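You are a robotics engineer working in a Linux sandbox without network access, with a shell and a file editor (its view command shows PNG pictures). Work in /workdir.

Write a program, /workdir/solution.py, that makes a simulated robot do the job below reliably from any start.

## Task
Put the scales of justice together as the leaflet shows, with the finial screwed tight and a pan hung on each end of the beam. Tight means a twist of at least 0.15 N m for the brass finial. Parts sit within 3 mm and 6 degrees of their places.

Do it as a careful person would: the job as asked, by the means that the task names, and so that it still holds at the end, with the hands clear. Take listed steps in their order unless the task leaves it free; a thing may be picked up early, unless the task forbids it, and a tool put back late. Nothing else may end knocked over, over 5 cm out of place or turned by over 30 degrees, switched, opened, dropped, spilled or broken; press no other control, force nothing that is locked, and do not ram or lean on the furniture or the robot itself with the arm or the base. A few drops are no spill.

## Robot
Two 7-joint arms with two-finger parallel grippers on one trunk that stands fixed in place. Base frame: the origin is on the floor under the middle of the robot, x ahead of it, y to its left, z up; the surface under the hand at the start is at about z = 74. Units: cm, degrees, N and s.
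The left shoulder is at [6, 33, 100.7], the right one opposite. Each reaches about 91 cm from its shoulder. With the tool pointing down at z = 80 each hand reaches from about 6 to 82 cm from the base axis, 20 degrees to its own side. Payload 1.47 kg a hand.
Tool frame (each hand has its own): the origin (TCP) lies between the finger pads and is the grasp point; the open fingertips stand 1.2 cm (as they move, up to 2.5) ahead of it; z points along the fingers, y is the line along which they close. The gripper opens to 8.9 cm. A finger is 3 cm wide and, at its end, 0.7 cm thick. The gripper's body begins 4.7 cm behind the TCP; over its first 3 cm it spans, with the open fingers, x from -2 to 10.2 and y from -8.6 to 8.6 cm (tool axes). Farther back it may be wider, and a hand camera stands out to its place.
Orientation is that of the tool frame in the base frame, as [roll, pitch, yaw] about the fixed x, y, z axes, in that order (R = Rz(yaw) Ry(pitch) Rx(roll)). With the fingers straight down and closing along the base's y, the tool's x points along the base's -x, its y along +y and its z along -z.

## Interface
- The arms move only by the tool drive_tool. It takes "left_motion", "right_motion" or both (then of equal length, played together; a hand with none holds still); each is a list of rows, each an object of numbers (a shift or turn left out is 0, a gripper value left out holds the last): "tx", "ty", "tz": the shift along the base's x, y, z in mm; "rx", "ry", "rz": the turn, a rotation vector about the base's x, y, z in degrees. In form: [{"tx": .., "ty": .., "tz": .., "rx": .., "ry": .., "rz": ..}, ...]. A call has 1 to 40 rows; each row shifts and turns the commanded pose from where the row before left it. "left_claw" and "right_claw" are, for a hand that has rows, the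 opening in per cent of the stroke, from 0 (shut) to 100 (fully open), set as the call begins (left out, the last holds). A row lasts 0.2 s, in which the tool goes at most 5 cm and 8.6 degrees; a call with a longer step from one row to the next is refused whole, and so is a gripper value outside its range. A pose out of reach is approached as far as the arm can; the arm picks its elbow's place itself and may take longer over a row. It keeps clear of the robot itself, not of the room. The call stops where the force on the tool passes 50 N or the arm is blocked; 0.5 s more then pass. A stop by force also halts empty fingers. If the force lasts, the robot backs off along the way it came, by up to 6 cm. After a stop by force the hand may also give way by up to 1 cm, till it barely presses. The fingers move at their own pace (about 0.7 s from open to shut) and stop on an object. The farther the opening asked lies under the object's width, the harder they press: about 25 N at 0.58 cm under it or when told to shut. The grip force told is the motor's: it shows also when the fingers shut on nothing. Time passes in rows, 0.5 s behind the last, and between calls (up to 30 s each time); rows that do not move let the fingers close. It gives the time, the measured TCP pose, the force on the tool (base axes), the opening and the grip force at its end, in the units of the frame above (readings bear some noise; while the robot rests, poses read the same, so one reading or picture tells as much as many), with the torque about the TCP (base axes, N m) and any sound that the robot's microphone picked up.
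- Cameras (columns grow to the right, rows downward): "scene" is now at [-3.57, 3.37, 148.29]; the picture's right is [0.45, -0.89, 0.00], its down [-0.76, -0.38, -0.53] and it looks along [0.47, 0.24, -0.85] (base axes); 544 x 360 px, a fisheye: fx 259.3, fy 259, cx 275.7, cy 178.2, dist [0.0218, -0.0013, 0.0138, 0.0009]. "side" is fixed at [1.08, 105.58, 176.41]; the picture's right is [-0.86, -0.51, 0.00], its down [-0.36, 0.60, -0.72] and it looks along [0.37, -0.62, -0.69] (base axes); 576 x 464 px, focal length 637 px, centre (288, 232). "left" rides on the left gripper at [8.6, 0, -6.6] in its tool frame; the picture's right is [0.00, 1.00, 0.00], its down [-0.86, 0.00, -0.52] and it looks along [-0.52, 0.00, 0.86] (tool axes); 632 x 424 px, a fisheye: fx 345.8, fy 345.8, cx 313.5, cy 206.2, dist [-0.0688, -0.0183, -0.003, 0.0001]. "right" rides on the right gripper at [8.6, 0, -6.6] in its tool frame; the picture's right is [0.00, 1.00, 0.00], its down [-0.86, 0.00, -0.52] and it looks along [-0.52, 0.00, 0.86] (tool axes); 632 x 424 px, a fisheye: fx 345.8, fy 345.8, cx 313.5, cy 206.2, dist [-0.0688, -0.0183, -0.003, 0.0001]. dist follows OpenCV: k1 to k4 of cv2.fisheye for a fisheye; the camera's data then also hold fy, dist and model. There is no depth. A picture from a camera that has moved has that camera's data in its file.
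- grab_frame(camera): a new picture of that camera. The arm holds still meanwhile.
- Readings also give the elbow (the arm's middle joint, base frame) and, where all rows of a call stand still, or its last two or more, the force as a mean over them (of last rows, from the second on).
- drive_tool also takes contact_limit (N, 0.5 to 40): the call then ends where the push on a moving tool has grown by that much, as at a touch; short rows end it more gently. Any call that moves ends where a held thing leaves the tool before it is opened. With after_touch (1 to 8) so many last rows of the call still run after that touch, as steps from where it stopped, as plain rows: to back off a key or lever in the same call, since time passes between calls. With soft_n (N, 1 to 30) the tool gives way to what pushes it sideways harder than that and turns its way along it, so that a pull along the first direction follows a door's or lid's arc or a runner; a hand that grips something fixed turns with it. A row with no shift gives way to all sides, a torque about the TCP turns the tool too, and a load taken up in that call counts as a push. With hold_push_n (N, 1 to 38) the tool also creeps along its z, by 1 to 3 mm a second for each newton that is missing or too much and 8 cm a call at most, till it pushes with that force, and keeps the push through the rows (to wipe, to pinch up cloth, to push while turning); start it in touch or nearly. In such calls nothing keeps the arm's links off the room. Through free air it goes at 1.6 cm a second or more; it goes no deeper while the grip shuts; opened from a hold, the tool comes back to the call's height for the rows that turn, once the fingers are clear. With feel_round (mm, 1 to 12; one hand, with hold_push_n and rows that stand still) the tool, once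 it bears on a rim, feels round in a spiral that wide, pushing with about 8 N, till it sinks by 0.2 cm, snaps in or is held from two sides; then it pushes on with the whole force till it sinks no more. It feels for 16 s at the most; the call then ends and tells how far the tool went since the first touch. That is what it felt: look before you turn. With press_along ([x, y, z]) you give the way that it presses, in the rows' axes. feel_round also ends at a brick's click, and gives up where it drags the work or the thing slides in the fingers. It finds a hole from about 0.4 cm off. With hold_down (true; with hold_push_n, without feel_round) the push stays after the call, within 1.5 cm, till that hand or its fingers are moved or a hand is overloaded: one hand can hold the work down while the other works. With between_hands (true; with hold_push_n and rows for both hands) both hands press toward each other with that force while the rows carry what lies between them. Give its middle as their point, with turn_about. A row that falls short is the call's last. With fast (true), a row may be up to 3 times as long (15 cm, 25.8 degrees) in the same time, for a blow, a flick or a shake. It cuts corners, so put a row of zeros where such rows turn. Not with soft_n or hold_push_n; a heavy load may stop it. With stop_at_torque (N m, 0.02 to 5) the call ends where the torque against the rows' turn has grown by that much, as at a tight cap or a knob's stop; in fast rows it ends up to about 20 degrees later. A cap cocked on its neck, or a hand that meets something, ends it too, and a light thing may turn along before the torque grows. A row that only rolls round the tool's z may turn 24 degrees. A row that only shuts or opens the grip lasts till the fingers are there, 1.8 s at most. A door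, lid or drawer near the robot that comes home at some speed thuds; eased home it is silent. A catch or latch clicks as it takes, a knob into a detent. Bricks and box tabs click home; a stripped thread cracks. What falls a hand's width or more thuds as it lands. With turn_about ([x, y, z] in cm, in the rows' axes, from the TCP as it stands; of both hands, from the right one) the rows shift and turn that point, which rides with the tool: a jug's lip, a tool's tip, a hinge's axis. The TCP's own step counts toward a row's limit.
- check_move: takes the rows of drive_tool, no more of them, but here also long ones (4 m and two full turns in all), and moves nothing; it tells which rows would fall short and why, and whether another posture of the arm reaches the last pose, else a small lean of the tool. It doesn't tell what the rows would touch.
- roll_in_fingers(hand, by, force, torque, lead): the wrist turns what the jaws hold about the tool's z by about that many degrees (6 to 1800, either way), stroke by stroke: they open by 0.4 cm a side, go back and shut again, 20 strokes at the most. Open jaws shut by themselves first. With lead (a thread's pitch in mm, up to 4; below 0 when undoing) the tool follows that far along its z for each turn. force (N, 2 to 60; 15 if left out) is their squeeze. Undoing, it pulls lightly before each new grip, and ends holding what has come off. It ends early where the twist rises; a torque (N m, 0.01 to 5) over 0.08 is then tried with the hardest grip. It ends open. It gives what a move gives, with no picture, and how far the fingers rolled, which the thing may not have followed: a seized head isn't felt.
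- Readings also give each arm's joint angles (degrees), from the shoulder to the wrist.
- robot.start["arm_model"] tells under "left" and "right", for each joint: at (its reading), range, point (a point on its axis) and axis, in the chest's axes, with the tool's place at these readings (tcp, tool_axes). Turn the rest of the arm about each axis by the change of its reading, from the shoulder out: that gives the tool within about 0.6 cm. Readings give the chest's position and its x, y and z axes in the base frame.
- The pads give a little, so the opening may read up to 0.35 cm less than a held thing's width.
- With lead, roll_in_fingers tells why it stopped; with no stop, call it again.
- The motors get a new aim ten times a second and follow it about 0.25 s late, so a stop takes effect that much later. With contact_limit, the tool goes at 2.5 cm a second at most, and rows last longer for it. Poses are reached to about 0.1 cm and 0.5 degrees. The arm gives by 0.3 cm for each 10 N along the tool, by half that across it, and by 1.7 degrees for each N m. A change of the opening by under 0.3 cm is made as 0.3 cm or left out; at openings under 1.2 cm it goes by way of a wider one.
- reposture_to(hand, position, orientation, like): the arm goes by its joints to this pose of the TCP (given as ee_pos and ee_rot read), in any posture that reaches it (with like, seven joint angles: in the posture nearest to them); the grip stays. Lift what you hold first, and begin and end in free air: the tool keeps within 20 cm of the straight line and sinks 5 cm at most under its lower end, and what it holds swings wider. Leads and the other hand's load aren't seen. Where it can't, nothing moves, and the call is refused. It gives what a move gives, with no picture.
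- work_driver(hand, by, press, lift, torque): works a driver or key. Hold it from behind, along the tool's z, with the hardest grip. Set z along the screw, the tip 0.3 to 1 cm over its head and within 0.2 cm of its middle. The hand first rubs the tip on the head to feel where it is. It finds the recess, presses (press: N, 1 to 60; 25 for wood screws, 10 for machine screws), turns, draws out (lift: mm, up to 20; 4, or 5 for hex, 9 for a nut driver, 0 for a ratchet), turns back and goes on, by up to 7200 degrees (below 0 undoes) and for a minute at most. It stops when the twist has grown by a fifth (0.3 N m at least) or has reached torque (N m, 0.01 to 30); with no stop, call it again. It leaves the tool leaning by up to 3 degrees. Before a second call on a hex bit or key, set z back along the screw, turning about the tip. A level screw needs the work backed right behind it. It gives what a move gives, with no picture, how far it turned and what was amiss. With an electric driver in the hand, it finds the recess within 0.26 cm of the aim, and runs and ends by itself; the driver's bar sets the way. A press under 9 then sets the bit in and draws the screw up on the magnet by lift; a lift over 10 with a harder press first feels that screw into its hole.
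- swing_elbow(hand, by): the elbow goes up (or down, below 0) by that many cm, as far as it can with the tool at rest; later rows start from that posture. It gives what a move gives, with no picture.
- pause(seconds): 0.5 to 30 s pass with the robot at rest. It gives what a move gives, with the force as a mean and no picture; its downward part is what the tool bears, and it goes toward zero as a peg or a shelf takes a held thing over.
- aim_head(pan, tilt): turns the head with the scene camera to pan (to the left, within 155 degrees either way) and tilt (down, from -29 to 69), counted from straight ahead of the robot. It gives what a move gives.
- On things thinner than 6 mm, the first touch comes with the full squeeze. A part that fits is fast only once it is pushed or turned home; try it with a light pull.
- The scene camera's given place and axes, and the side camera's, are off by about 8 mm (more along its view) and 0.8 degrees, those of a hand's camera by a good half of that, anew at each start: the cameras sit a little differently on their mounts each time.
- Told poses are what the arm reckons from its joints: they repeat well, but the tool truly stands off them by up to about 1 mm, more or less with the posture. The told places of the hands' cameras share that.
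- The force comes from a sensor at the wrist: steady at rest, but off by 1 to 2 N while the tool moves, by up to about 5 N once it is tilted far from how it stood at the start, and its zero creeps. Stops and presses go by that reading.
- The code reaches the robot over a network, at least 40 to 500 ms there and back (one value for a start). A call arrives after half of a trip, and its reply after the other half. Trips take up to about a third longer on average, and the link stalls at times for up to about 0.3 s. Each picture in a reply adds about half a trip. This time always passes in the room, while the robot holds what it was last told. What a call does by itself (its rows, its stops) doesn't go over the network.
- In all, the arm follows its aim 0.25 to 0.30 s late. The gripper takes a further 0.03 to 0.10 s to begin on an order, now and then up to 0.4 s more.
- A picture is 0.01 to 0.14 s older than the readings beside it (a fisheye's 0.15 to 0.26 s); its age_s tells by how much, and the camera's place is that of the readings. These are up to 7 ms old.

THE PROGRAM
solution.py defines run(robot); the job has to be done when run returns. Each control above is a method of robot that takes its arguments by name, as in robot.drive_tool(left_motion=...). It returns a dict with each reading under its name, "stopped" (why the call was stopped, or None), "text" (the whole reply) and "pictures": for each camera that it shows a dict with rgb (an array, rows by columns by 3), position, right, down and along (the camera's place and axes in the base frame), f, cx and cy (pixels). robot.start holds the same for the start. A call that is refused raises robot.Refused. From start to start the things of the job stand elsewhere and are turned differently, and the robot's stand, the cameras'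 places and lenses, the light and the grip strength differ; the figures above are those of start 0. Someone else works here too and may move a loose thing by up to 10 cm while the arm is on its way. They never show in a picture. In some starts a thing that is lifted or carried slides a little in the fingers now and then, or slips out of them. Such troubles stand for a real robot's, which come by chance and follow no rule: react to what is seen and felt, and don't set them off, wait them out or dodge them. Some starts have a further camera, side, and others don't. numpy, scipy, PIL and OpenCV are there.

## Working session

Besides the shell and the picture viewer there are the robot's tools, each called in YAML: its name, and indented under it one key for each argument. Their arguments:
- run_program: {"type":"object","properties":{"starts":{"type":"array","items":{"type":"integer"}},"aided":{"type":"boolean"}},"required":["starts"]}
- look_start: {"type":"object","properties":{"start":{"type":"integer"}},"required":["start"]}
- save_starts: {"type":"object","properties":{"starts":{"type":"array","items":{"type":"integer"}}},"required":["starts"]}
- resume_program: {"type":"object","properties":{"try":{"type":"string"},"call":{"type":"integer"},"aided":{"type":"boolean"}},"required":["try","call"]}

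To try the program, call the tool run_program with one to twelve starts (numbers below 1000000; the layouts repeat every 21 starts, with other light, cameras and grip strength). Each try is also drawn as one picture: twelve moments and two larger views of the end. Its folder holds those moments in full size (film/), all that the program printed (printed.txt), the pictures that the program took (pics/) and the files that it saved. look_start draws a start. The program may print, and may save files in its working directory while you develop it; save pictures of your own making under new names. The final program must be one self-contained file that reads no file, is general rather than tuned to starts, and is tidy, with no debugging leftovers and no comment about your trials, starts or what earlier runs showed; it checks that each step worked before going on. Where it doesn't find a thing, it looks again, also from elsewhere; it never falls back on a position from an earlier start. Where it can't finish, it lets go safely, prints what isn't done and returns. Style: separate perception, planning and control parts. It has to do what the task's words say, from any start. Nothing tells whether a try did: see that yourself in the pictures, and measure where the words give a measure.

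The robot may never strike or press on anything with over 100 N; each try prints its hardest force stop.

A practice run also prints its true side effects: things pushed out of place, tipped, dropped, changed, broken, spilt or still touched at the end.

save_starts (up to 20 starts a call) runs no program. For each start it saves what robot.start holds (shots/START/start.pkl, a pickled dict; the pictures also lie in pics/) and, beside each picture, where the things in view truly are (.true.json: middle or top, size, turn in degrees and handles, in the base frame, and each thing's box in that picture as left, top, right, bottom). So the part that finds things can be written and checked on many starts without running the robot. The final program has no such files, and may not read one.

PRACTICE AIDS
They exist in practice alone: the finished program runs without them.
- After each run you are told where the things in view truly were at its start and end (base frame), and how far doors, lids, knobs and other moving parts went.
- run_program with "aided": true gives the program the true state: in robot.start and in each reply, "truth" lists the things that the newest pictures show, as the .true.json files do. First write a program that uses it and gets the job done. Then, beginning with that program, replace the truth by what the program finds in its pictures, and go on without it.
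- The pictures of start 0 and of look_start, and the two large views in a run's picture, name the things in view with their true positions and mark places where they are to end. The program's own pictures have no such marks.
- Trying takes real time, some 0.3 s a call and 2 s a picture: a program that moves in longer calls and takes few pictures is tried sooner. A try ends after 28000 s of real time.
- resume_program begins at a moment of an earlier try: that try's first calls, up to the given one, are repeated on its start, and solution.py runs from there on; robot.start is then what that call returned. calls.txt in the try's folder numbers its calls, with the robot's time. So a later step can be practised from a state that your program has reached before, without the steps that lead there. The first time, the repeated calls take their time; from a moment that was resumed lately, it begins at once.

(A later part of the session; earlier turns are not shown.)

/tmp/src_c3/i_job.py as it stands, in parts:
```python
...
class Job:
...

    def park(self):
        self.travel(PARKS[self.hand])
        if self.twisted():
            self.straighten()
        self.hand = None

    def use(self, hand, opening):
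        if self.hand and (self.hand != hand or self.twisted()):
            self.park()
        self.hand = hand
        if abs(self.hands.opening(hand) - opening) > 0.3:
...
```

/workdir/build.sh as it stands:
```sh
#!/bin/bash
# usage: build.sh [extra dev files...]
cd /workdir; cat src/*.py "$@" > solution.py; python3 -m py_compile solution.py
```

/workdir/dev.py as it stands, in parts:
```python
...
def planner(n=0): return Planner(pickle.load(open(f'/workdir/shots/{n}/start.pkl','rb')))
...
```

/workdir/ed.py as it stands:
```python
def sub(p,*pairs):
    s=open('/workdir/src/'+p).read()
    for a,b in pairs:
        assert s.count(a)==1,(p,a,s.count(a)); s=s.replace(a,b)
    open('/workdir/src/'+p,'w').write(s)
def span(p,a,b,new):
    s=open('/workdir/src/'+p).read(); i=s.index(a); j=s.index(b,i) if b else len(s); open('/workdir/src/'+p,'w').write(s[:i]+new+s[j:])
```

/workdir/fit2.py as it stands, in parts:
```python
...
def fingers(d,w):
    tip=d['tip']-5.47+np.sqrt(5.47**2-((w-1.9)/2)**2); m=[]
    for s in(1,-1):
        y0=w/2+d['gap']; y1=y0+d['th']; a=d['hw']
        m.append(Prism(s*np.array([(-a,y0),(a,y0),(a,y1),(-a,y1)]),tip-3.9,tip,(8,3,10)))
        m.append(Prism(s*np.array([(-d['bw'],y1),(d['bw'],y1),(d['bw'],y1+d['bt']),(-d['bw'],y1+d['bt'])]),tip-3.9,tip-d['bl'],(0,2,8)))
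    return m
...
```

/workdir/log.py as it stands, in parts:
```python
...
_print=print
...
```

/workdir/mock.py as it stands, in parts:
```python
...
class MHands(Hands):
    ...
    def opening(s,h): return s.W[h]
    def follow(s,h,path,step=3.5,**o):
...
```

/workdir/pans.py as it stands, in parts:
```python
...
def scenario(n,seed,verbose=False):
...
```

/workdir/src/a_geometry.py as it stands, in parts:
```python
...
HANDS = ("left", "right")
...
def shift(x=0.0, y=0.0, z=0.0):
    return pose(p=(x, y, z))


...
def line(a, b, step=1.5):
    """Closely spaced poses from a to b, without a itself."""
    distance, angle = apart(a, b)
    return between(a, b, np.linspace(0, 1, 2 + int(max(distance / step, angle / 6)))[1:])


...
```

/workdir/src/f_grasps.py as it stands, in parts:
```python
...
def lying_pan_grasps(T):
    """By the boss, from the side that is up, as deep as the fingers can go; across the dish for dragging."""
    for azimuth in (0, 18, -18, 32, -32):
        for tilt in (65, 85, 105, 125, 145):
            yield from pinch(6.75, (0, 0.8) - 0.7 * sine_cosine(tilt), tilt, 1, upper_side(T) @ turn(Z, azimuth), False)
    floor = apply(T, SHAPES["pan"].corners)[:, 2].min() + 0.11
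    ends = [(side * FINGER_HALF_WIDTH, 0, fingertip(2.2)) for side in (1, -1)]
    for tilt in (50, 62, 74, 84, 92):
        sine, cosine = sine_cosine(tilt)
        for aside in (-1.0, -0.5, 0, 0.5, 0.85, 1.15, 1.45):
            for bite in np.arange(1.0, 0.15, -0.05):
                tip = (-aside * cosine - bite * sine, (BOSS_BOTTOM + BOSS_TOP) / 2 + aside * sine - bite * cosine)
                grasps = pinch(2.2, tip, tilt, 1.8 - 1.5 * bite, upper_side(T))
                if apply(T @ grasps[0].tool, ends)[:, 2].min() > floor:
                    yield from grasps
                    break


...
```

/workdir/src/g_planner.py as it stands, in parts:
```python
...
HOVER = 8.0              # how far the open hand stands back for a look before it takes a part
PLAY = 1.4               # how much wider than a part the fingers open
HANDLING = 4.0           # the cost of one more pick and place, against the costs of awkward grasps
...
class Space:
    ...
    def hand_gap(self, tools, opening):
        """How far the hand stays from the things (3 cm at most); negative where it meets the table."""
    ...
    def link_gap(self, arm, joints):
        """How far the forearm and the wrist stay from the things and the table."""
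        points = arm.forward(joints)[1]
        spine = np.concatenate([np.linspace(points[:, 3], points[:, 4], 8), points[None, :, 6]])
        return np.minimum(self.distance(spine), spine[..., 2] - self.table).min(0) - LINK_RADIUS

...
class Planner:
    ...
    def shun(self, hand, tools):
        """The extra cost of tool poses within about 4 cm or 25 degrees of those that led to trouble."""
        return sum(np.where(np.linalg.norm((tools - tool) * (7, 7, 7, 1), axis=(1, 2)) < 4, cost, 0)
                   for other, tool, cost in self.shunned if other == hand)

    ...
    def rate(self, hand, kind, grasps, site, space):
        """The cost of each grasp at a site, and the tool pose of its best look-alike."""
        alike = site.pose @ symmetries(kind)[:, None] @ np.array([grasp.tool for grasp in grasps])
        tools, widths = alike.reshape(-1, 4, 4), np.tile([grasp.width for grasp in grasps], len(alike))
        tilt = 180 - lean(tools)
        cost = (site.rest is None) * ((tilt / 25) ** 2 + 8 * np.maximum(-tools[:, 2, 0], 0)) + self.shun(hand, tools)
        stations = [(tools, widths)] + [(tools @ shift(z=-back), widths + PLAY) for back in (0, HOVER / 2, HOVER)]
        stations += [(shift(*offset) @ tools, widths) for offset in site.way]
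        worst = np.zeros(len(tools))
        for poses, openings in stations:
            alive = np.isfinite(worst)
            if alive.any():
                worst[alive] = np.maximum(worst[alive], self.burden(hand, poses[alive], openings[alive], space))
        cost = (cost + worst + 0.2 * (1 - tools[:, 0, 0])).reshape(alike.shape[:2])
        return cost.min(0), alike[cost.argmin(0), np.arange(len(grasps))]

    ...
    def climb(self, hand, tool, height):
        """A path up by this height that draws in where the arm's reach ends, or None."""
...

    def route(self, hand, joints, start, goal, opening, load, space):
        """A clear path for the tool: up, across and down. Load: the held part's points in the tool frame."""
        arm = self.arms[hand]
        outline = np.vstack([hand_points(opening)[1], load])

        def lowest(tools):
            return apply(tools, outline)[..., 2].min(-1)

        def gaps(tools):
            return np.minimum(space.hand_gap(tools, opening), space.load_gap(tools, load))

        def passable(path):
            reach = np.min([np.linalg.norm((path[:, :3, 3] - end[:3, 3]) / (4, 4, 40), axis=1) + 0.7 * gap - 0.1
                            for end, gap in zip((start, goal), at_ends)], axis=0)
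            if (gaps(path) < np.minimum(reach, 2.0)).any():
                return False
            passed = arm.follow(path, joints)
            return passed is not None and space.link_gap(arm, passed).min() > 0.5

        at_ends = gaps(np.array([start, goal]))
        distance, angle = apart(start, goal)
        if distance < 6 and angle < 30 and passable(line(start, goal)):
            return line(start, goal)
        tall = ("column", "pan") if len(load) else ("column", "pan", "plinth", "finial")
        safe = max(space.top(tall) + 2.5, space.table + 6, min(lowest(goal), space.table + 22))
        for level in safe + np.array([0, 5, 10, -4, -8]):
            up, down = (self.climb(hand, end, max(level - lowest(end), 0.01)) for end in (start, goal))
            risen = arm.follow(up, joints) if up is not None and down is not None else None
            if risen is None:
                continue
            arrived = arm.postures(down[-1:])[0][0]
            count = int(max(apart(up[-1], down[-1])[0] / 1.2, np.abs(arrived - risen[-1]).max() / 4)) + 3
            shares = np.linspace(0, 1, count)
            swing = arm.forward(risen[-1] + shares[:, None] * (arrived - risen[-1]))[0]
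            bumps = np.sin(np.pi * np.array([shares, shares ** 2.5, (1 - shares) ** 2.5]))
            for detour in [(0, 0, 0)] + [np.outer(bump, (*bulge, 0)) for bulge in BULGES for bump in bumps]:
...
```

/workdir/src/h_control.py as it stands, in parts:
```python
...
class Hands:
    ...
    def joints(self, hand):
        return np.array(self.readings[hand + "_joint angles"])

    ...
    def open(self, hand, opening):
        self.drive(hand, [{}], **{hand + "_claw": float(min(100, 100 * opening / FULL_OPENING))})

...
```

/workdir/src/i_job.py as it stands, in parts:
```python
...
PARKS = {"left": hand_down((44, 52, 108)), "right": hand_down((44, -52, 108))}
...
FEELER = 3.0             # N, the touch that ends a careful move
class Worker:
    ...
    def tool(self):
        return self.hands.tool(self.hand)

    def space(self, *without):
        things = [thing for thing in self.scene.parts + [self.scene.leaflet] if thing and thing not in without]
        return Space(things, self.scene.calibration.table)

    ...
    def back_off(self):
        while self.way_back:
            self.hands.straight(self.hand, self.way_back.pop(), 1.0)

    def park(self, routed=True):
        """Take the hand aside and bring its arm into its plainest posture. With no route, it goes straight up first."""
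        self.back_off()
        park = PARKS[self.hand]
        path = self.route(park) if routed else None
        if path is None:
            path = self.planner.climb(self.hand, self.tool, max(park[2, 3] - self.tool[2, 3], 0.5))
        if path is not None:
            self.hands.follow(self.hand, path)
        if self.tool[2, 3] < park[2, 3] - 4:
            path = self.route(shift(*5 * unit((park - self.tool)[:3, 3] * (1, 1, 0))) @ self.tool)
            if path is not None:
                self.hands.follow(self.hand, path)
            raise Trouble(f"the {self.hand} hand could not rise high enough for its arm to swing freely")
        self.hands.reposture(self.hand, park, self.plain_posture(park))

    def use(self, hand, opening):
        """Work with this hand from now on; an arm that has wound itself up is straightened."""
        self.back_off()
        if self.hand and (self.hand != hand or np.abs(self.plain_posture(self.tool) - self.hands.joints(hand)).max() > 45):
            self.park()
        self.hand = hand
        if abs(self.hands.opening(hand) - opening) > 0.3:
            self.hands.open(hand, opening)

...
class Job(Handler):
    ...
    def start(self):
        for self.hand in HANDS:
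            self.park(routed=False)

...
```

```bash
cd /workdir && python3 - <<'E'
from ed import *
sub('g_planner.py',
('''    def route(self, hand, joints, start''','''    def ways_up(self, hand, tool, height):
        """Paths up by this height: at once, or after drawing back along the fingers."""
        for back in (0, 3, 6, 9):
            drawn = shift(z=0.1 * back) @ tool @ shift(z=-back)
            rest = self.climb(hand, drawn, max(height - (drawn - tool)[2, 3], 0.01))
            if rest is not None:
                yield np.vstack([[tool], line(tool, drawn), rest[1:]])

    def route(self, hand, joints, start'''),
('''        def passable(path):
            reach = np.min([np.linalg.norm((path[:, :3, 3] - end[:3, 3]) / (4, 4, 40), axis=1) + 0.7 * gap - 0.1
                            for end, gap in zip((start, goal), at_ends)], axis=0)
            if (gaps(path) < np.minimum(reach, 2.0)).any():
                return False
            passed = arm.follow(path, joints)
''','''        def clear(path):
            needed = np.min([np.linalg.norm((path[:, :3, 3] - end[:3, 3]) / (4, 4, 40), axis=1) + 0.7 * gap - 0.1
                             for end, gap in zip((start, goal), at_ends)], axis=0)
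            return (gaps(path) >= np.minimum(needed, 2.0)).all()

        def passable(path):
            passed = arm.follow(path, joints) if clear(path) else None
'''),
('''            up, down = (self.climb(hand, end, max(level - lowest(end), 0.01)) for end in (start, goal))
''','''            up, down = (next(filter(clear, self.ways_up(hand, end, level - lowest(end))), None) for end in (start, goal))
'''))
span('i_job.py','    def park(self, routed=True):','        if self.tool[2, 3] < park','''    def park(self):
        """Take the hand aside and bring its arm into its plainest posture. With no route, it feels its way up first."""
        self.back_off()
        park = PARKS[self.hand]
        if self.scene.calibrated and (path := self.route(park)) is not None:
            self.hands.follow(self.hand, path)
        elif ways := list(self.planner.ways_up(self.hand, self.tool, park[2, 3] - self.tool[2, 3])):
            path = max(ways, key=lambda way: self.space().hand_gap(way[1:], self.hands.opening(self.hand)).min())
            self.hands.follow(self.hand, path, 0.5, contact_limit=2 * FEELER)
''')
sub('i_job.py',("self.park(routed=False)","self.park()"))
E
grep -n "calibrated" mock.py src/*.py; sed -n '/^class Worker/,/def travel/p' src/i_job.py
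```

```text
src/d_scene.py:282:        self.calibrated = False
src/d_scene.py:313:            if found and not self.calibrated:
src/d_scene.py:409:        self.calibrated = True
src/d_scene.py:460:                yield match(kind, place, clues, 0.2 if self.calibrated else 0.8)
src/i_job.py:47:        if self.scene.calibrated and (path := self.route(park)) is not None:
class Worker:
    def __init__(self, robot):
        self.hands, self.planner, self.scene = Hands(robot), Planner(robot.start), Scene()
        self.hand = None         # the working hand; the other one is parked
        self.grasp = None        # how it holds a part, as last measured
        self.way_back = []       # the poses by which it came into a tight place

    @property
    def tool(self):
        return self.hands.tool(self.hand)

    def space(self, *without):
        things = [thing for thing in self.scene.parts + [self.scene.leaflet] if thing and thing not in without]
        return Space(things, self.scene.calibration.table)

    def route(self, goal):
        held = self.scene.held
        load = apply(inv(self.grasp.tool), SHAPES[held.kind].cloud) if held else np.zeros((0, 3))
        return self.planner.route(self.hand, self.hands.joints(self.hand), self.tool, goal,
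                                  self.hands.opening(self.hand), load, self.space())

    def plain_posture(self, tool):
        return self.planner.arms[self.hand].postures(tool[None])[0][0]

    def back_off(self):
        while self.way_back:
            self.hands.straight(self.hand, self.way_back.pop(), 1.0)

    def park(self):
        """Take the hand aside and bring its arm into its plainest posture. With no route, it feels its way up first."""
        self.back_off()
        park = PARKS[self.hand]
        if self.scene.calibrated and (path := self.route(park)) is not None:
            self.hands.follow(self.hand, path)
        elif ways := list(self.planner.ways_up(self.hand, self.tool, park[2, 3] - self.tool[2, 3])):
            path = max(ways, key=lambda way: self.space().hand_gap(way[1:], self.hands.opening(self.hand)).min())
            self.hands.follow(self.hand, path, 0.5, contact_limit=2 * FEELER)
        if self.tool[2, 3] < park[2, 3] - 4:
            path = self.route(shift(*5 * unit((park - self.tool)[:3, 3] * (1, 1, 0))) @ self.tool)
            if path is not None:
                self.hands.follow(self.hand, path)
            raise Trouble(f"the {self.hand} hand could not rise high enough for its arm to swing freely")
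        self.hands.reposture(self.hand, park, self.plain_posture(park))

    def use(self, hand, opening):
        """Work with this hand from now on; an arm that has wound itself up is straightened."""
        self.back_off()
        if self.hand and (self.hand != hand or np.abs(self.plain_posture(self.tool) - self.hands.joints(hand)).max() > 45):
            self.park()
        self.hand = hand
        if abs(self.hands.opening(hand) - opening) > 0.3:
            self.hands.open(hand, opening)

    def way_to(self, goal):
        """A clear path to a pose, or None. The hand is parked first if no path leads there from where it is."""
        self.back_off()
        path = self.route(goal)
        if path is None:
            self.park()
            path = self.route(goal)
        return path

    def travel(self, goal):
```

```bash
cd /workdir && python3 - <<'E'
from ed import *
sub('i_job.py',("    def park(self):","    def park(self, routed=True):"),("if self.scene.calibrated and (path","if routed and (path"),
('''        for self.hand in HANDS:
            self.park()''','''        for self.hand in HANDS:
            self.park(routed=False)'''))
E
./build.sh log.py; (timeout 560 python3 pans.py "[(3,1),(20,1),(11,1)]+[(n,3) for n in range(21)]" > v/p1.txt & timeout 560 python3 pans.py "[(n,4) for n in range(20,-1,-1)]" > v/p2.txt; wait); cat v/p1.txt v/p2.txt
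```

```text
3 1 plinth [51. 32.] pan [53. 20.] 16s picks 3 plinth moved 0 | The scales are put together.
20 1 plinth [64. 14.] pan [55.  3.] 18s picks 2 plinth moved 0 | The scales are put together.
11 1 plinth [64. 18.] pan [70. 31.] 92s picks 8 plinth moved 0 | The scales are put together.
0 3 plinth [67. 18.] pan [58. 10.] 40s picks 3 plinth moved 0 | The scales are put together.
1 3 plinth [59. 25.] pan [61. 36.] 40s picks 2 plinth moved 0 | there is no clear way for the left hand | The scales are put together.
2 3 plinth [47. -7.] pan [ 52. -28.] 22s picks 2 plinth moved 0 | The scales are put together.
3 3 plinth [51. 32.] pan [32. 37.] 13s picks 2 plinth moved 0 | The scales are put together.
4 3 plinth [66. 13.] pan [68. 32.] 18s picks 3 plinth moved 0 | The scales are put together.
5 3 plinth [73. 20.] pan [75.  7.] 12s picks 2 plinth moved 0 | The scales are put together.
6 3 plinth [65. 21.] pan [77. 25.] 22s picks 3 plinth moved 0 | The scales are put together.
7 3 plinth [67.  2.] pan [ 67. -15.] 19s picks 4 plinth moved 6 | the finial is home and bears a twist of over 0.15 N m | The scales are put together.
8 3 plinth [60. 11.] pan [45. -1.] 16s picks 2 plinth moved 0 | The scales are put together.
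9 3 plinth [57.  6.] pan [54. 22.] 24s picks 2 plinth moved 0 | The scales are put together.
10 3 plinth [67. 11.] pan [52.  7.] 15s picks 2 plinth moved 0 | The scales are put together.
11 3 plinth [64. 18.] pan [53.  7.] 13s picks 2 plinth moved 0 | The scales are put together.
12 3 plinth [67. 26.] pan [55. 35.] 16s picks 2 plinth moved 0 | The scales are put together.
13 3 plinth [64. 11.] pan [45.  9.] 14s picks 2 plinth moved 0 | The scales are put together.
14 3 plinth [54. 12.] pan [58. -5.] 17s picks 2 plinth moved 0 | The scales are put together.
15 3 plinth [69. 12.] pan [62. 29.] 16s picks 2 plinth moved 0 | The scales are put together.
16 3 plinth [54. -8.] pan [44.  7.] 53s picks 5 plinth moved 0 | The scales are put together.
17 3 plinth [65. 31.] pan [68. 52.] 14s picks 2 plinth moved 0 | The scales are put together.
20 4 plinth [64. 14.] pan [61. -3.] 14s picks 2 plinth moved 0 | The scales are put together.
19 4 plinth [36. 20.] pan [45. 10.] 19s picks 2 plinth moved 0 | The scales are put together.
18 4 plinth [68.  5.] pan [76.  9.] 49s picks 4 plinth moved 9 | the finial is home and bears a twist of over 0.15 N m | The scales are put together.
17 4 plinth [65. 31.] pan [46. 33.] 11s picks 2 plinth moved 0 | The scales are put together.
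16 4 plinth [54. -8.] pan [65.  6.] 18s picks 2 plinth moved 0 | The scales are put together.
15 4 plinth [69. 12.] pan [77. -6.] 19s picks 2 plinth moved 0 | The scales are put together.
14 4 plinth [54. 12.] pan [42.  2.] 18s picks 2 plinth moved 0 | The scales are put together.
13 4 plinth [64. 11.] pan [64. -1.] 65s picks 4 plinth moved 0 | The scales are put together.
12 4 plinth [67. 26.] pan [64.  5.] 14s picks 3 plinth moved 0 | The scales are put together.
11 4 plinth [64. 18.] pan [68.  7.] 12s picks 2 plinth moved 0 | The scales are put together.
10 4 plinth [67. 11.] pan [50. 16.] 15s picks 2 plinth moved 0 | The scales are put together.
9 4 plinth [57.  6.] pan [40. -8.] 20s picks 2 plinth moved 0 | The scales are put together.
8 4 plinth [60. 11.] pan [60. 21.] 24s picks 2 plinth moved 0 | The scales are put together.
7 4 plinth [67.  2.] pan [62. 23.] 16s picks 2 plinth moved 0 | The scales are put together.
6 4 plinth [65. 21.] pan [64.  9.] 16s picks 2 plinth moved 0 | The scales are put together.
5 4 plinth [73. 20.] pan [76. 37.] 20s picks 3 plinth moved 0 | The scales are put together.
4 4 plinth [66. 13.] pan [55. 13.] 17s picks 2 plinth moved 0 | The scales are put together.
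3 4 plinth [51. 32.] pan [46. 22.] 14s picks 2 plinth moved 0 | The scales are put together.
2 4 plinth [47. -7.] pan [35.  1.] 21s picks 3 plinth moved 0 | The scales are put together.
1 4 plinth [59. 25.] pan [51. 19.] 15s picks 2 plinth moved 0 | The scales are put together.
0 4 plinth [67. 18.] pan [58. -1.] 15s picks 2 plinth moved 0 | The scales are put together.
```

```bash
cd /workdir && (timeout 560 python3 pans.py "[(11,1)]" v > v/p1.txt & timeout 560 python3 pans.py "[(16,3),(13,4)]" v > v/p2.txt; wait); cat v/p1.txt v/p2.txt
```

```text
  pick pan left cost 1.1 tilt 2 w 6.8 [71.4 34.2 78.5] -> table [71.9 37.9 77.5] lean 107
  pick pan left cost 1.1 tilt 2 w 6.8 [71.4 37.2 78.5] -> table [71.9 40.9 77.5] lean 107
  pick pan left cost 1.1 tilt 2 w 6.8 [71.4 40.2 78.5] -> table [68.9 40.9 77.5] lean 107
  pick pan left cost 1.1 tilt 2 w 6.8 [68.4 40.2 78.5] -> table [65.9 40.9 77.5] lean 107
  pick pan left cost 1.1 tilt 2 w 6.8 [65.4 40.2 78.5] -> table [62.9 40.9 77.5] lean 107
  pick pan left cost 1.1 tilt 2 w 6.8 [62.4 40.2 78.5] -> table [59.9 40.9 77.5] lean 107
  pick pan left cost 14.9 tilt 15 w 2.2 [54.7 33.1 76.9] -> table [ 50. -12.  74.] lean 0
  pick pan left cost 6.7 tilt 12 w 2.2 [ 50.1 -11.5  84.4] -> seat [72.2 15.2 81.4] lean 0
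The scales are put together.
11 1 plinth [64. 18.] pan [70. 31.] 98s picks 8 plinth moved 0 | The scales are put together.
  pick pan right cost 1.0 tilt 17 w 6.8 [41.   9.6 78.4] -> table [37.1  9.8 77.5] lean 107
  pick pan right cost 1.0 tilt 17 w 6.8 [38.   9.6 78.4] -> table [34.1  9.8 77.5] lean 107
  pick pan right cost 1.0 tilt 17 w 6.8 [35.   9.6 78.4] -> table [31.1  9.8 77.5] lean 107
  pick pan left cost 11.1 tilt 15 w 2.2 [37.9  5.2 76.9] -> table [46. 20. 74.] lean 0
  pick pan right cost 4.8 tilt 0 w 2.2 [46.  20.  84.2] -> seat [ 52.3 -16.6  81.4] lean 0
The scales are put together.
16 3 plinth [54. -8.] pan [44.  7.] 56s picks 5 plinth moved 0 | The scales are put together.
  pick pan left cost 1.2 tilt 17 w 6.8 [64.6 -4.8 78.4] -> table [65.1 -8.5 77.5] lean 107
  pick pan left cost 1.1 tilt 15 w 2.2 [64.1 -1.4 77. ] -> table [62.1 -8.5 77.5] lean 107
  pick pan left cost 1.2 tilt 17 w 6.8 [61.6 -7.8 78.4] -> table [ 62.1 -11.5  77.5] lean 107
  pick pan left cost 29.4 tilt 15 w 2.2 [60.7 -1.9 77. ] -> seat [71.8 13.3 81.4] lean 0
The scales are put together.
13 4 plinth [64. 11.] pan [64. -1.] 69s picks 4 plinth moved 0 | The scales are put together.
```

```bash
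cd /workdir && python3 - <<'E'
from ed import *
sub('f_grasps.py',('''    """By the boss, from the side that is up, as deep as the fingers can go; across the dish for dragging."""''',
'''    """By the boss, from the side that is up, as deep as the fingers can go; across the dish for dragging.

    A pan can only be stood up if that leaves the hand's camera over the fingers."""'''),
("                    yield from grasps\n","                    yield from (grasp._replace(carries=grasp.tool[2, 0] > 0) for grasp in grasps)\n"))
sub('g_planner.py',('''        cost = (site.rest is None) * ((tilt / 25) ** 2 + 8 * np.maximum(-tools[:, 2, 0], 0)) + self.shun(hand, tools)
''','''        at_seat = np.where(tilt < 65, (tilt / 25) ** 2 + 8 * np.maximum(-tools[:, 2, 0], 0), np.inf)
        cost = self.shun(hand, tools) + (at_seat if site.rest is None else np.zeros(len(tools)))
'''),("        worst = np.zeros(len(tools))\n","        worst = np.where(np.isfinite(cost), 0, np.inf)\n"))
E
./build.sh log.py; (timeout 560 python3 pans.py "[(11,1),(14,2),(13,2),(18,4)]+[(n,5) for n in range(21)]" > v/p1.txt & timeout 560 python3 pans.py "[(16,3),(13,4)]+[(n,6) for n in range(20,-1,-1)]" > v/p2.txt; wait); cat v/p1.txt v/p2.txt
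```

```text
11 1 plinth [64. 18.] pan [70. 31.] 21s picks 3 plinth moved 0 | The scales are put together.
14 2 plinth [54. 12.] pan [34.  9.] 19s picks 3 plinth moved 0 | The scales are put together.
13 2 plinth [64. 11.] pan [66. -1.] 15s picks 3 plinth moved 0 | The scales are put together.
18 4 plinth [68.  5.] pan [76.  9.] 50s picks 4 plinth moved 9 | the finial is home and bears a twist of over 0.15 N m | The scales are put together.
0 5 plinth [67. 18.] pan [48. 16.] 16s picks 2 plinth moved 0 | The scales are put together.
1 5 plinth [59. 25.] pan [56. 13.] 16s picks 2 plinth moved 0 | The scales are put together.
2 5 plinth [47. -7.] pan [31.  2.] 19s picks 2 plinth moved 0 | The scales are put together.
3 5 plinth [51. 32.] pan [48. 49.] 16s picks 2 plinth moved 0 | The scales are put together.
4 5 plinth [66. 13.] pan [77. -4.] 19s picks 3 plinth moved 0 | The scales are put together.
5 5 plinth [73. 20.] pan [57. 30.] 15s picks 2 plinth moved 0 | The scales are put together.
6 5 plinth [65. 21.] pan [53. 27.] 17s picks 2 plinth moved 0 | The scales are put together.
7 5 plinth [67.  2.] pan [66. 17.] 17s picks 2 plinth moved 0 | The scales are put together.
8 5 plinth [60. 11.] pan [61. 32.] 18s picks 2 plinth moved 0 | The scales are put together.
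9 5 plinth [57.  6.] pan [63. 23.] 24s picks 3 plinth moved 0 | The scales are put together.
10 5 plinth [67. 11.] pan [55. 16.] 18s picks 3 plinth moved 0 | The scales are put together.
11 5 plinth [64. 18.] pan [55.  6.] 16s picks 2 plinth moved 0 | The scales are put together.
12 5 plinth [67. 26.] pan [69. 36.] 17s picks 3 plinth moved 0 | The scales are put together.
13 5 plinth [64. 11.] pan [60. 25.] 18s picks 2 plinth moved 0 | The scales are put together.
14 5 plinth [54. 12.] pan [42.  1.] 19s picks 2 plinth moved 0 | The scales are put together.
15 5 plinth [69. 12.] pan [76. -6.] 23s picks 3 plinth moved 0 | The scales are put together.
16 5 plinth [54. -8.] pan [32. -6.] 16s picks 2 plinth moved 0 | The scales are put together.
17 5 plinth [65. 31.] pan [56. 35.] 18s picks 3 plinth moved 0 | The scales are put together.
18 5 plinth [68.  5.] pan [64. 14.] 19s picks 2 plinth moved 0 | The scales are put together.
19 5 plinth [36. 20.] pan [27. 39.] 19s picks 2 plinth moved 0 | The scales are put together.
20 5 plinth [64. 14.] pan [69.  6.] 44s picks 4 plinth moved 0 | The scales are put together.
16 3 plinth [54. -8.] pan [44.  7.] 21s picks 3 plinth moved 0 | The scales are put together.
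13 4 plinth [64. 11.] pan [64. -1.] 22s picks 3 plinth moved 0 | The scales are put together.
20 6 plinth [64. 14.] pan [50. 13.] 19s picks 3 plinth moved 0 | The scales are put together.
19 6 plinth [36. 20.] pan [25. 30.] 21s picks 3 plinth moved 0 | The scales are put together.
18 6 plinth [68.  5.] pan [65. -4.] 19s picks 2 plinth moved 0 | The scales are put together.
17 6 plinth [65. 31.] pan [65. 43.] 31s picks 5 plinth moved 0 | there is no clear way for the left hand | The scales are put together.
16 6 plinth [54. -8.] pan [ 60. -22.] 20s picks 3 plinth moved 0 | The scales are put together.
15 6 plinth [69. 12.] pan [52. 18.] 17s picks 2 plinth moved 0 | HAND HITS -0.31 use/park | The scales are put together.
14 6 plinth [54. 12.] pan [65. 21.] 23s picks 3 plinth moved 0 | The scales are put together.
13 6 plinth [64. 11.] pan [ 63. -11.] 15s picks 2 plinth moved 0 | The scales are put together.
12 6 plinth [67. 26.] pan [58. 40.] 15s picks 2 plinth moved 0 | The scales are put together.
11 6 plinth [64. 18.] pan [47. 17.] 16s picks 2 plinth moved 0 | The scales are put together.
10 6 plinth [67. 11.] pan [75. 26.] 20s picks 3 plinth moved 0 | The scales are put together.
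9 6 plinth [57.  6.] pan [64. 19.] 26s picks 2 plinth moved 0 | The scales are put together.
8 6 plinth [60. 11.] pan [67. 20.] 69s picks 6 plinth moved 0 | there is no clear way for the left hand x2 | The scales are put together.
7 6 plinth [67.  2.] pan [ 62. -20.] 17s picks 2 plinth moved 0 | The scales are put together.
6 6 plinth [65. 21.] pan [72. 39.] 26s picks 2 plinth moved 0 | The scales are put together.
5 6 plinth [73. 20.] pan [61.  8.] 12s picks 3 plinth moved 0 | The scales are put together.
4 6 plinth [66. 13.] pan [77. 12.] 38s picks 3 plinth moved 12 | the finial is home and bears a twist of over 0.15 N m | The scales are put together.
3 6 plinth [51. 32.] pan [52. 46.] 20s picks 2 plinth moved 0 | The scales are put together.
2 6 plinth [47. -7.] pan [ 42. -19.] 20s picks 2 plinth moved 0 | The scales are put together.
1 6 plinth [59. 25.] pan [47. 43.] 15s picks 2 plinth moved 0 | The scales are put together.
0 6 plinth [67. 18.] pan [78. -0.] 24s picks 3 plinth moved 0 | The scales are put together.
```

```bash
cd /workdir && cat > t.py <<'E'
import sys; sys.argv=['x','[]']
exec(open('pans.py').read())
_park=Worker.park
def park(s,routed=True):
    _print('park',s.hand,s.tool[:3,3].round(1),s.tool[:3,2].round(2),s.hands.joints(s.hand).round(),s.route(PARKS[s.hand]) is not None)
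    if s.route(PARKS[s.hand]) is None:
        arm=s.planner.arms[s.hand]
        for w in s.planner.ways_up(s.hand,s.tool,20):
            J=arm.follow(w,s.hands.joints(s.hand))
            _print('   ',s.space().hand_gap(w,s.hands.opening(s.hand)).round(1),J is not None and s.space().link_gap(arm,J).round(1))
    _park(s,routed)
Worker.park=park
scenario(15,6,True); scenario(8,6,True)
E
timeout 500 python3 t.py
```

```text
park left [ 58.5  31.9 100.1] [ 0. -0. -1.] [ 117.  -53.  -83.   96.  -52.   92. -144.] True
park right [ 44.3 -13.5 103.5] [ 0.  0. -1.] [  55.  -11.  -26.  116.   -5.   74. -149.] True
park right [ 58.  -6. 103.] [-0.09  0.24 -0.97] [-24.  37.  67.  80. -19.  79. -71.] True
  pick pan left cost 13.2 tilt 15 w 2.2 [48.3 22.5 76.9] -> table [46.  0. 74.] lean 0
  pick pan left cost 4.9 tilt 0 w 2.2 [46.   0.  84.2] -> seat [61.2 14.9 81.4] lean 0
park left [51.1  8.8 82.8] [-0.5  -0.87  0.03] [ -45.   88.   65.   91.   10.   77. -116.] False
    [ 1.2  1.2 -0.6 -0.7 -0.7 -0.7 -0.7 -0.1  0.4  2.2  3.   3.   3. ] [2.8 2.8 2.3 1.5 1.2 1.2 1.7 2.4 3.2 4.2 4.5 4.5 4.5]
    [ 1.2  1.1  1.   0.9 -0.5 -0.7 -1.1 -1.1 -0.4  0.   1.8  3.   3.   3. ] [2.8 2.9 3.  3.  4.1 3.5 3.4 3.5 4.1 4.5 4.5 4.5 4.5 4.5]
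    [ 1.2  1.1  1.   0.9  1.3  1.1 -0.4 -0.5 -1.3 -0.9 -0.1  0.8  2.7  3.   3.   3. ] [2.8 2.9 3.  3.1 3.1 3.2 4.5 4.5 4.5 4.5 4.5 4.5 4.5 4.5 4.5 4.5]
    [ 1.2  1.1  1.   0.9  1.2  1.1  1.   2.1  0.7 -0.2 -0.3  0.4  1.2  2.5  3.   3.   3.   3. ] [2.8 2.9 3.  3.1 3.2 3.2 3.3 3.4 4.5 4.5 4.5 4.5 4.5 4.5 4.5 4.5 4.5 4.5]
  HAND HITS -0.31 park/park
park left [ 58.6   3.3 100.2] [ 0.38  0.32 -0.87] [ 10.  24.  37.  89. -46.  74.  99.] True
The scales are put together.
15 6 plinth [69. 12.] pan [52. 18.] 18s picks 2 plinth moved 0 | HAND HITS -0.31 park/park | The scales are put together.
park left [ 42.8  17.7 100.2] [ 0. -0. -1.] [  39.  -16.  -15.  127.   -4.   68. -154.] True
park right [ 42.8 -17.9 106.2] [ 0. -0. -1.] [  83.  -27.  -49.  117.  -20.   82. -139.] True
park right [ 58.  -6. 103.] [-0.09  0.24 -0.97] [-24.  37.  67.  80. -19.  79. -71.] True
  pick pan left cost 14.3 tilt 15 w 2.2 [68.7 14.3 77. ] -> table [ 50. -16.  74.] lean 0
park left [ 58.  32. 103.] [-0.   -0.26 -0.97] [-37.  10.  35.  97.   9.  75. -95.] True
there is no clear way for the left hand
  pick pan left cost 1.2 tilt 2 w 6.8 [66.7 22.9 78.5] -> table [66.5 26.7 77.5] lean 107
  pick pan left cost 11.7 tilt 23 w 2.2 [68.2 19.5 77. ] -> table [ 50. -16.  74.] lean 0
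park left [66.8 25.7 86.5] [-0.01  0.03 -1.  ] [ -6.  35.  17.  87. -13.  60. -62.] True
there is no clear way for the left hand
  pick pan left cost 0.9 tilt 15 w 2.2 [68.2 19.8 77. ] -> table [63.5 29.7 77.5] lean 107
  pick pan left cost 11.7 tilt 23 w 2.2 [65.2 22.5 77. ] -> table [ 50. -16.  74.] lean 0
park left [65.2 22.5 77. ] [-0.09  0.37 -0.92] [ -2.  52.  28.  78. -43.  74. -39.] True
  pick pan left cost 4.8 tilt 0 w 2.2 [ 50.  -16.   84.2] -> seat [55.9 18.9 81.4] lean 0
park left [ 40.4 -16.   82.1] [ 0.99  0.   -0.1 ] [  38.   57.   46.  111. -124.  107.  144.] True
park left [ 49.1   2.3 100.2] [ 0.38  0.32 -0.87] [-11.  18.  66. 104. -48.  77. 109.] True
The scales are put together.
8 6 plinth [60. 11.] pan [67. 20.] 68s picks 6 plinth moved 0 | there is no clear way for the left hand x2 | The scales are put together.
```

```bash
cd /workdir && python3 - <<'E'
from ed import *
sub('g_planner.py',('''        cost = (cost + worst + 0.2''','''        leaning = np.isfinite(worst) & (tilt > 20)
        if leaning.any():
            overhead = [space.hand_gap(shift(z=up) @ tools[leaning] @ shift(z=-HOVER), widths[leaning].max() + PLAY)
                        for up in (4, 8, 12)]
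            worst[leaning] += 2 * HANDLING * (np.min(overhead, axis=0) < 1.5)
        cost = (cost + worst + 0.2'''),
('''"""The cost of each grasp at a site, and the tool pose of its best look-alike."""''','''"""The cost of each grasp at a site, and the tool pose of its best look-alike.

        The hand has to be clear on its way in, and should have room overhead on its way out."""'''))
E
./build.sh log.py; (timeout 570 python3 pans.py "[(15,6),(8,6),(17,6),(1,3)]" > v/p1.txt; timeout 450 python3 mock.py "range(0,21,4)" "seed=3,drops=3,moves=2" >> v/p1.txt ) & timeout 570 python3 mock.py "range(1,21,3)" "seed=3,drops=3,moves=2" > v/p2.txt; wait; cat v/p1.txt v/p2.txt | sed 's/| the [a-z]* has left the fingers//g; s/| the [a-z]* has moved//g'
```

```text
15 6 plinth [69. 12.] pan [52. 18.] 27s picks 2 plinth moved 0 | The scales are put together.
8 6 plinth [60. 11.] pan [67. 20.] 28s picks 2 plinth moved 0 | The scales are put together.
17 6 plinth [65. 31.] pan [65. 43.] 33s picks 5 plinth moved 0 | there is no clear way for the left hand | The scales are put together.
1 3 plinth [59. 25.] pan [61. 36.] 37s picks 4 plinth moved 0 | there is no clear way for the left hand | The scales are put together.
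0 {'seed': 3, 'drops': 3, 'moves': 2} 48s picks 12 | FALLS beam [53.7 12.3 74.7] lean 121  | MOVED beam [ 33.  -16.5  75.2]  | FALLS finial [ 45.8 -13.5  75.2] lean 90  | FALLS finial [ 45.2 -11.9  75.2] lean 90  | The scales are put together.
4 {'seed': 3, 'drops': 3, 'moves': 2} 75s picks 13 | MOVED finial [68.3 46.9 75.2]  | MOVED finial [77.3 47.3 75.2]  | FALLS finial [63.8 36.6 75.2] lean 90  | FALLS finial [54.6 10.7 75.9] lean 0  | FALLS finial [57.1  5.3 75.2] lean 90  | The scales are put together.
8 {'seed': 3, 'drops': 3, 'moves': 2} 45s picks 8 | MOVED finial [69.1 46.4 75.2]  | The scales are put together.
12 {'seed': 3, 'drops': 3, 'moves': 2} 43s picks 11 | FALLS beam [80.1 27.2 74.7] lean 121  | MOVED beam [78.3  9.3 74.7]  | HAND HITS -1.00 creep/straight | FALLS beam [ 35.3 -16.4  75.2] lean 0  | MOVED finial [38.3 16.8 75.2]  | FALLS finial [44.6  3.6 75.9] lean 0  | The scales are put together.
16 {'seed': 3, 'drops': 3, 'moves': 2} 145s picks 17 | FALLS column [65.8 34.8 79.5] lean 180  | SHORT creep straight [54.1 40.  79. ] [ -20.   12.   11.  139.  162.   18. -171.] 27.4 | the left hand stayed 4.2 cm and 0 degrees short (short) | FALLS column [48.   9.6 79.5] lean 180  | MOVED column [39.   9.4 79.5]  | FALLS pan [ 57.5 -21.8  76.3] lean 107  | MOVED pan [63.3 28.9 78.3]  | The scales are put together.
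20 {'seed': 3, 'drops': 3, 'moves': 2} 56s picks 13 | MOVED beam [43.4 -1.1 75.2]  | FALLS beam [42.8 -3.5 75. ] lean 90  | FALLS beam [ 48.4 -12.6  74.7] lean 121  | MOVED beam [54.7 -9.6 75.2]  | FALLS finial [55.2  8.3 75.2] lean 90  | The scales are put together.
1 {'seed': 3, 'drops': 3, 'moves': 2} 84s picks 13 | FALLS column [53.6 38.7 75.8] lean 92  | MOVED column [62.2 41.3 75.8]  | MOVED column [57.8 49.1 75.8]  | FALLS finial [51.4  3.8 75.9] lean 0  | FALLS pan [44.1 23.9 76.3] lean 107  | The scales are put together.
4 {'seed': 3, 'drops': 3, 'moves': 2} 75s picks 13 | MOVED finial [68.3 46.9 75.2]  | MOVED finial [77.3 47.3 75.2]  | FALLS finial [63.8 36.6 75.2] lean 90  | FALLS finial [54.6 10.7 75.9] lean 0  | FALLS finial [57.1  5.3 75.2] lean 90  | The scales are put together.
7 {'seed': 3, 'drops': 3, 'moves': 2} 84s picks 14 | FALLS beam [51.2 -0.3 75. ] lean 90  | MOVED beam [59.3 -4.2 75. ]  | MOVED finial [70.4 29.1 75.2]  | FALLS finial [72.2 29.4 75.2] lean 90  | FALLS pan [58.4 24.7 76.3] lean 107  | The scales are put together.
10 {'seed': 3, 'drops': 3, 'moves': 2} 65s picks 13 | MOVED finial [60.2 32.6 75.2]  | FALLS finial [42.3  2.7 75.2] lean 90  | FALLS finial [ 44.2 -11.   75.2] lean 90  | MOVED finial [39.1 -3.6 75.2]  | FALLS finial [49.9  4.3 75.9] lean 0  | The scales are put together.
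13 {'seed': 3, 'drops': 3, 'moves': 2} 132s picks 13 | FALLS finial [42.8 24.8 75.9] lean 0  | MOVED finial [36.7 18.2 75.9]  | FALLS pan [53.9 -9.3 76.3] lean 107  | FALLS pan [78.9 20.4 76.3] lean 107  | MOVED pan [ 52.9 -23.4  78.3]  | The scales are put together.
```

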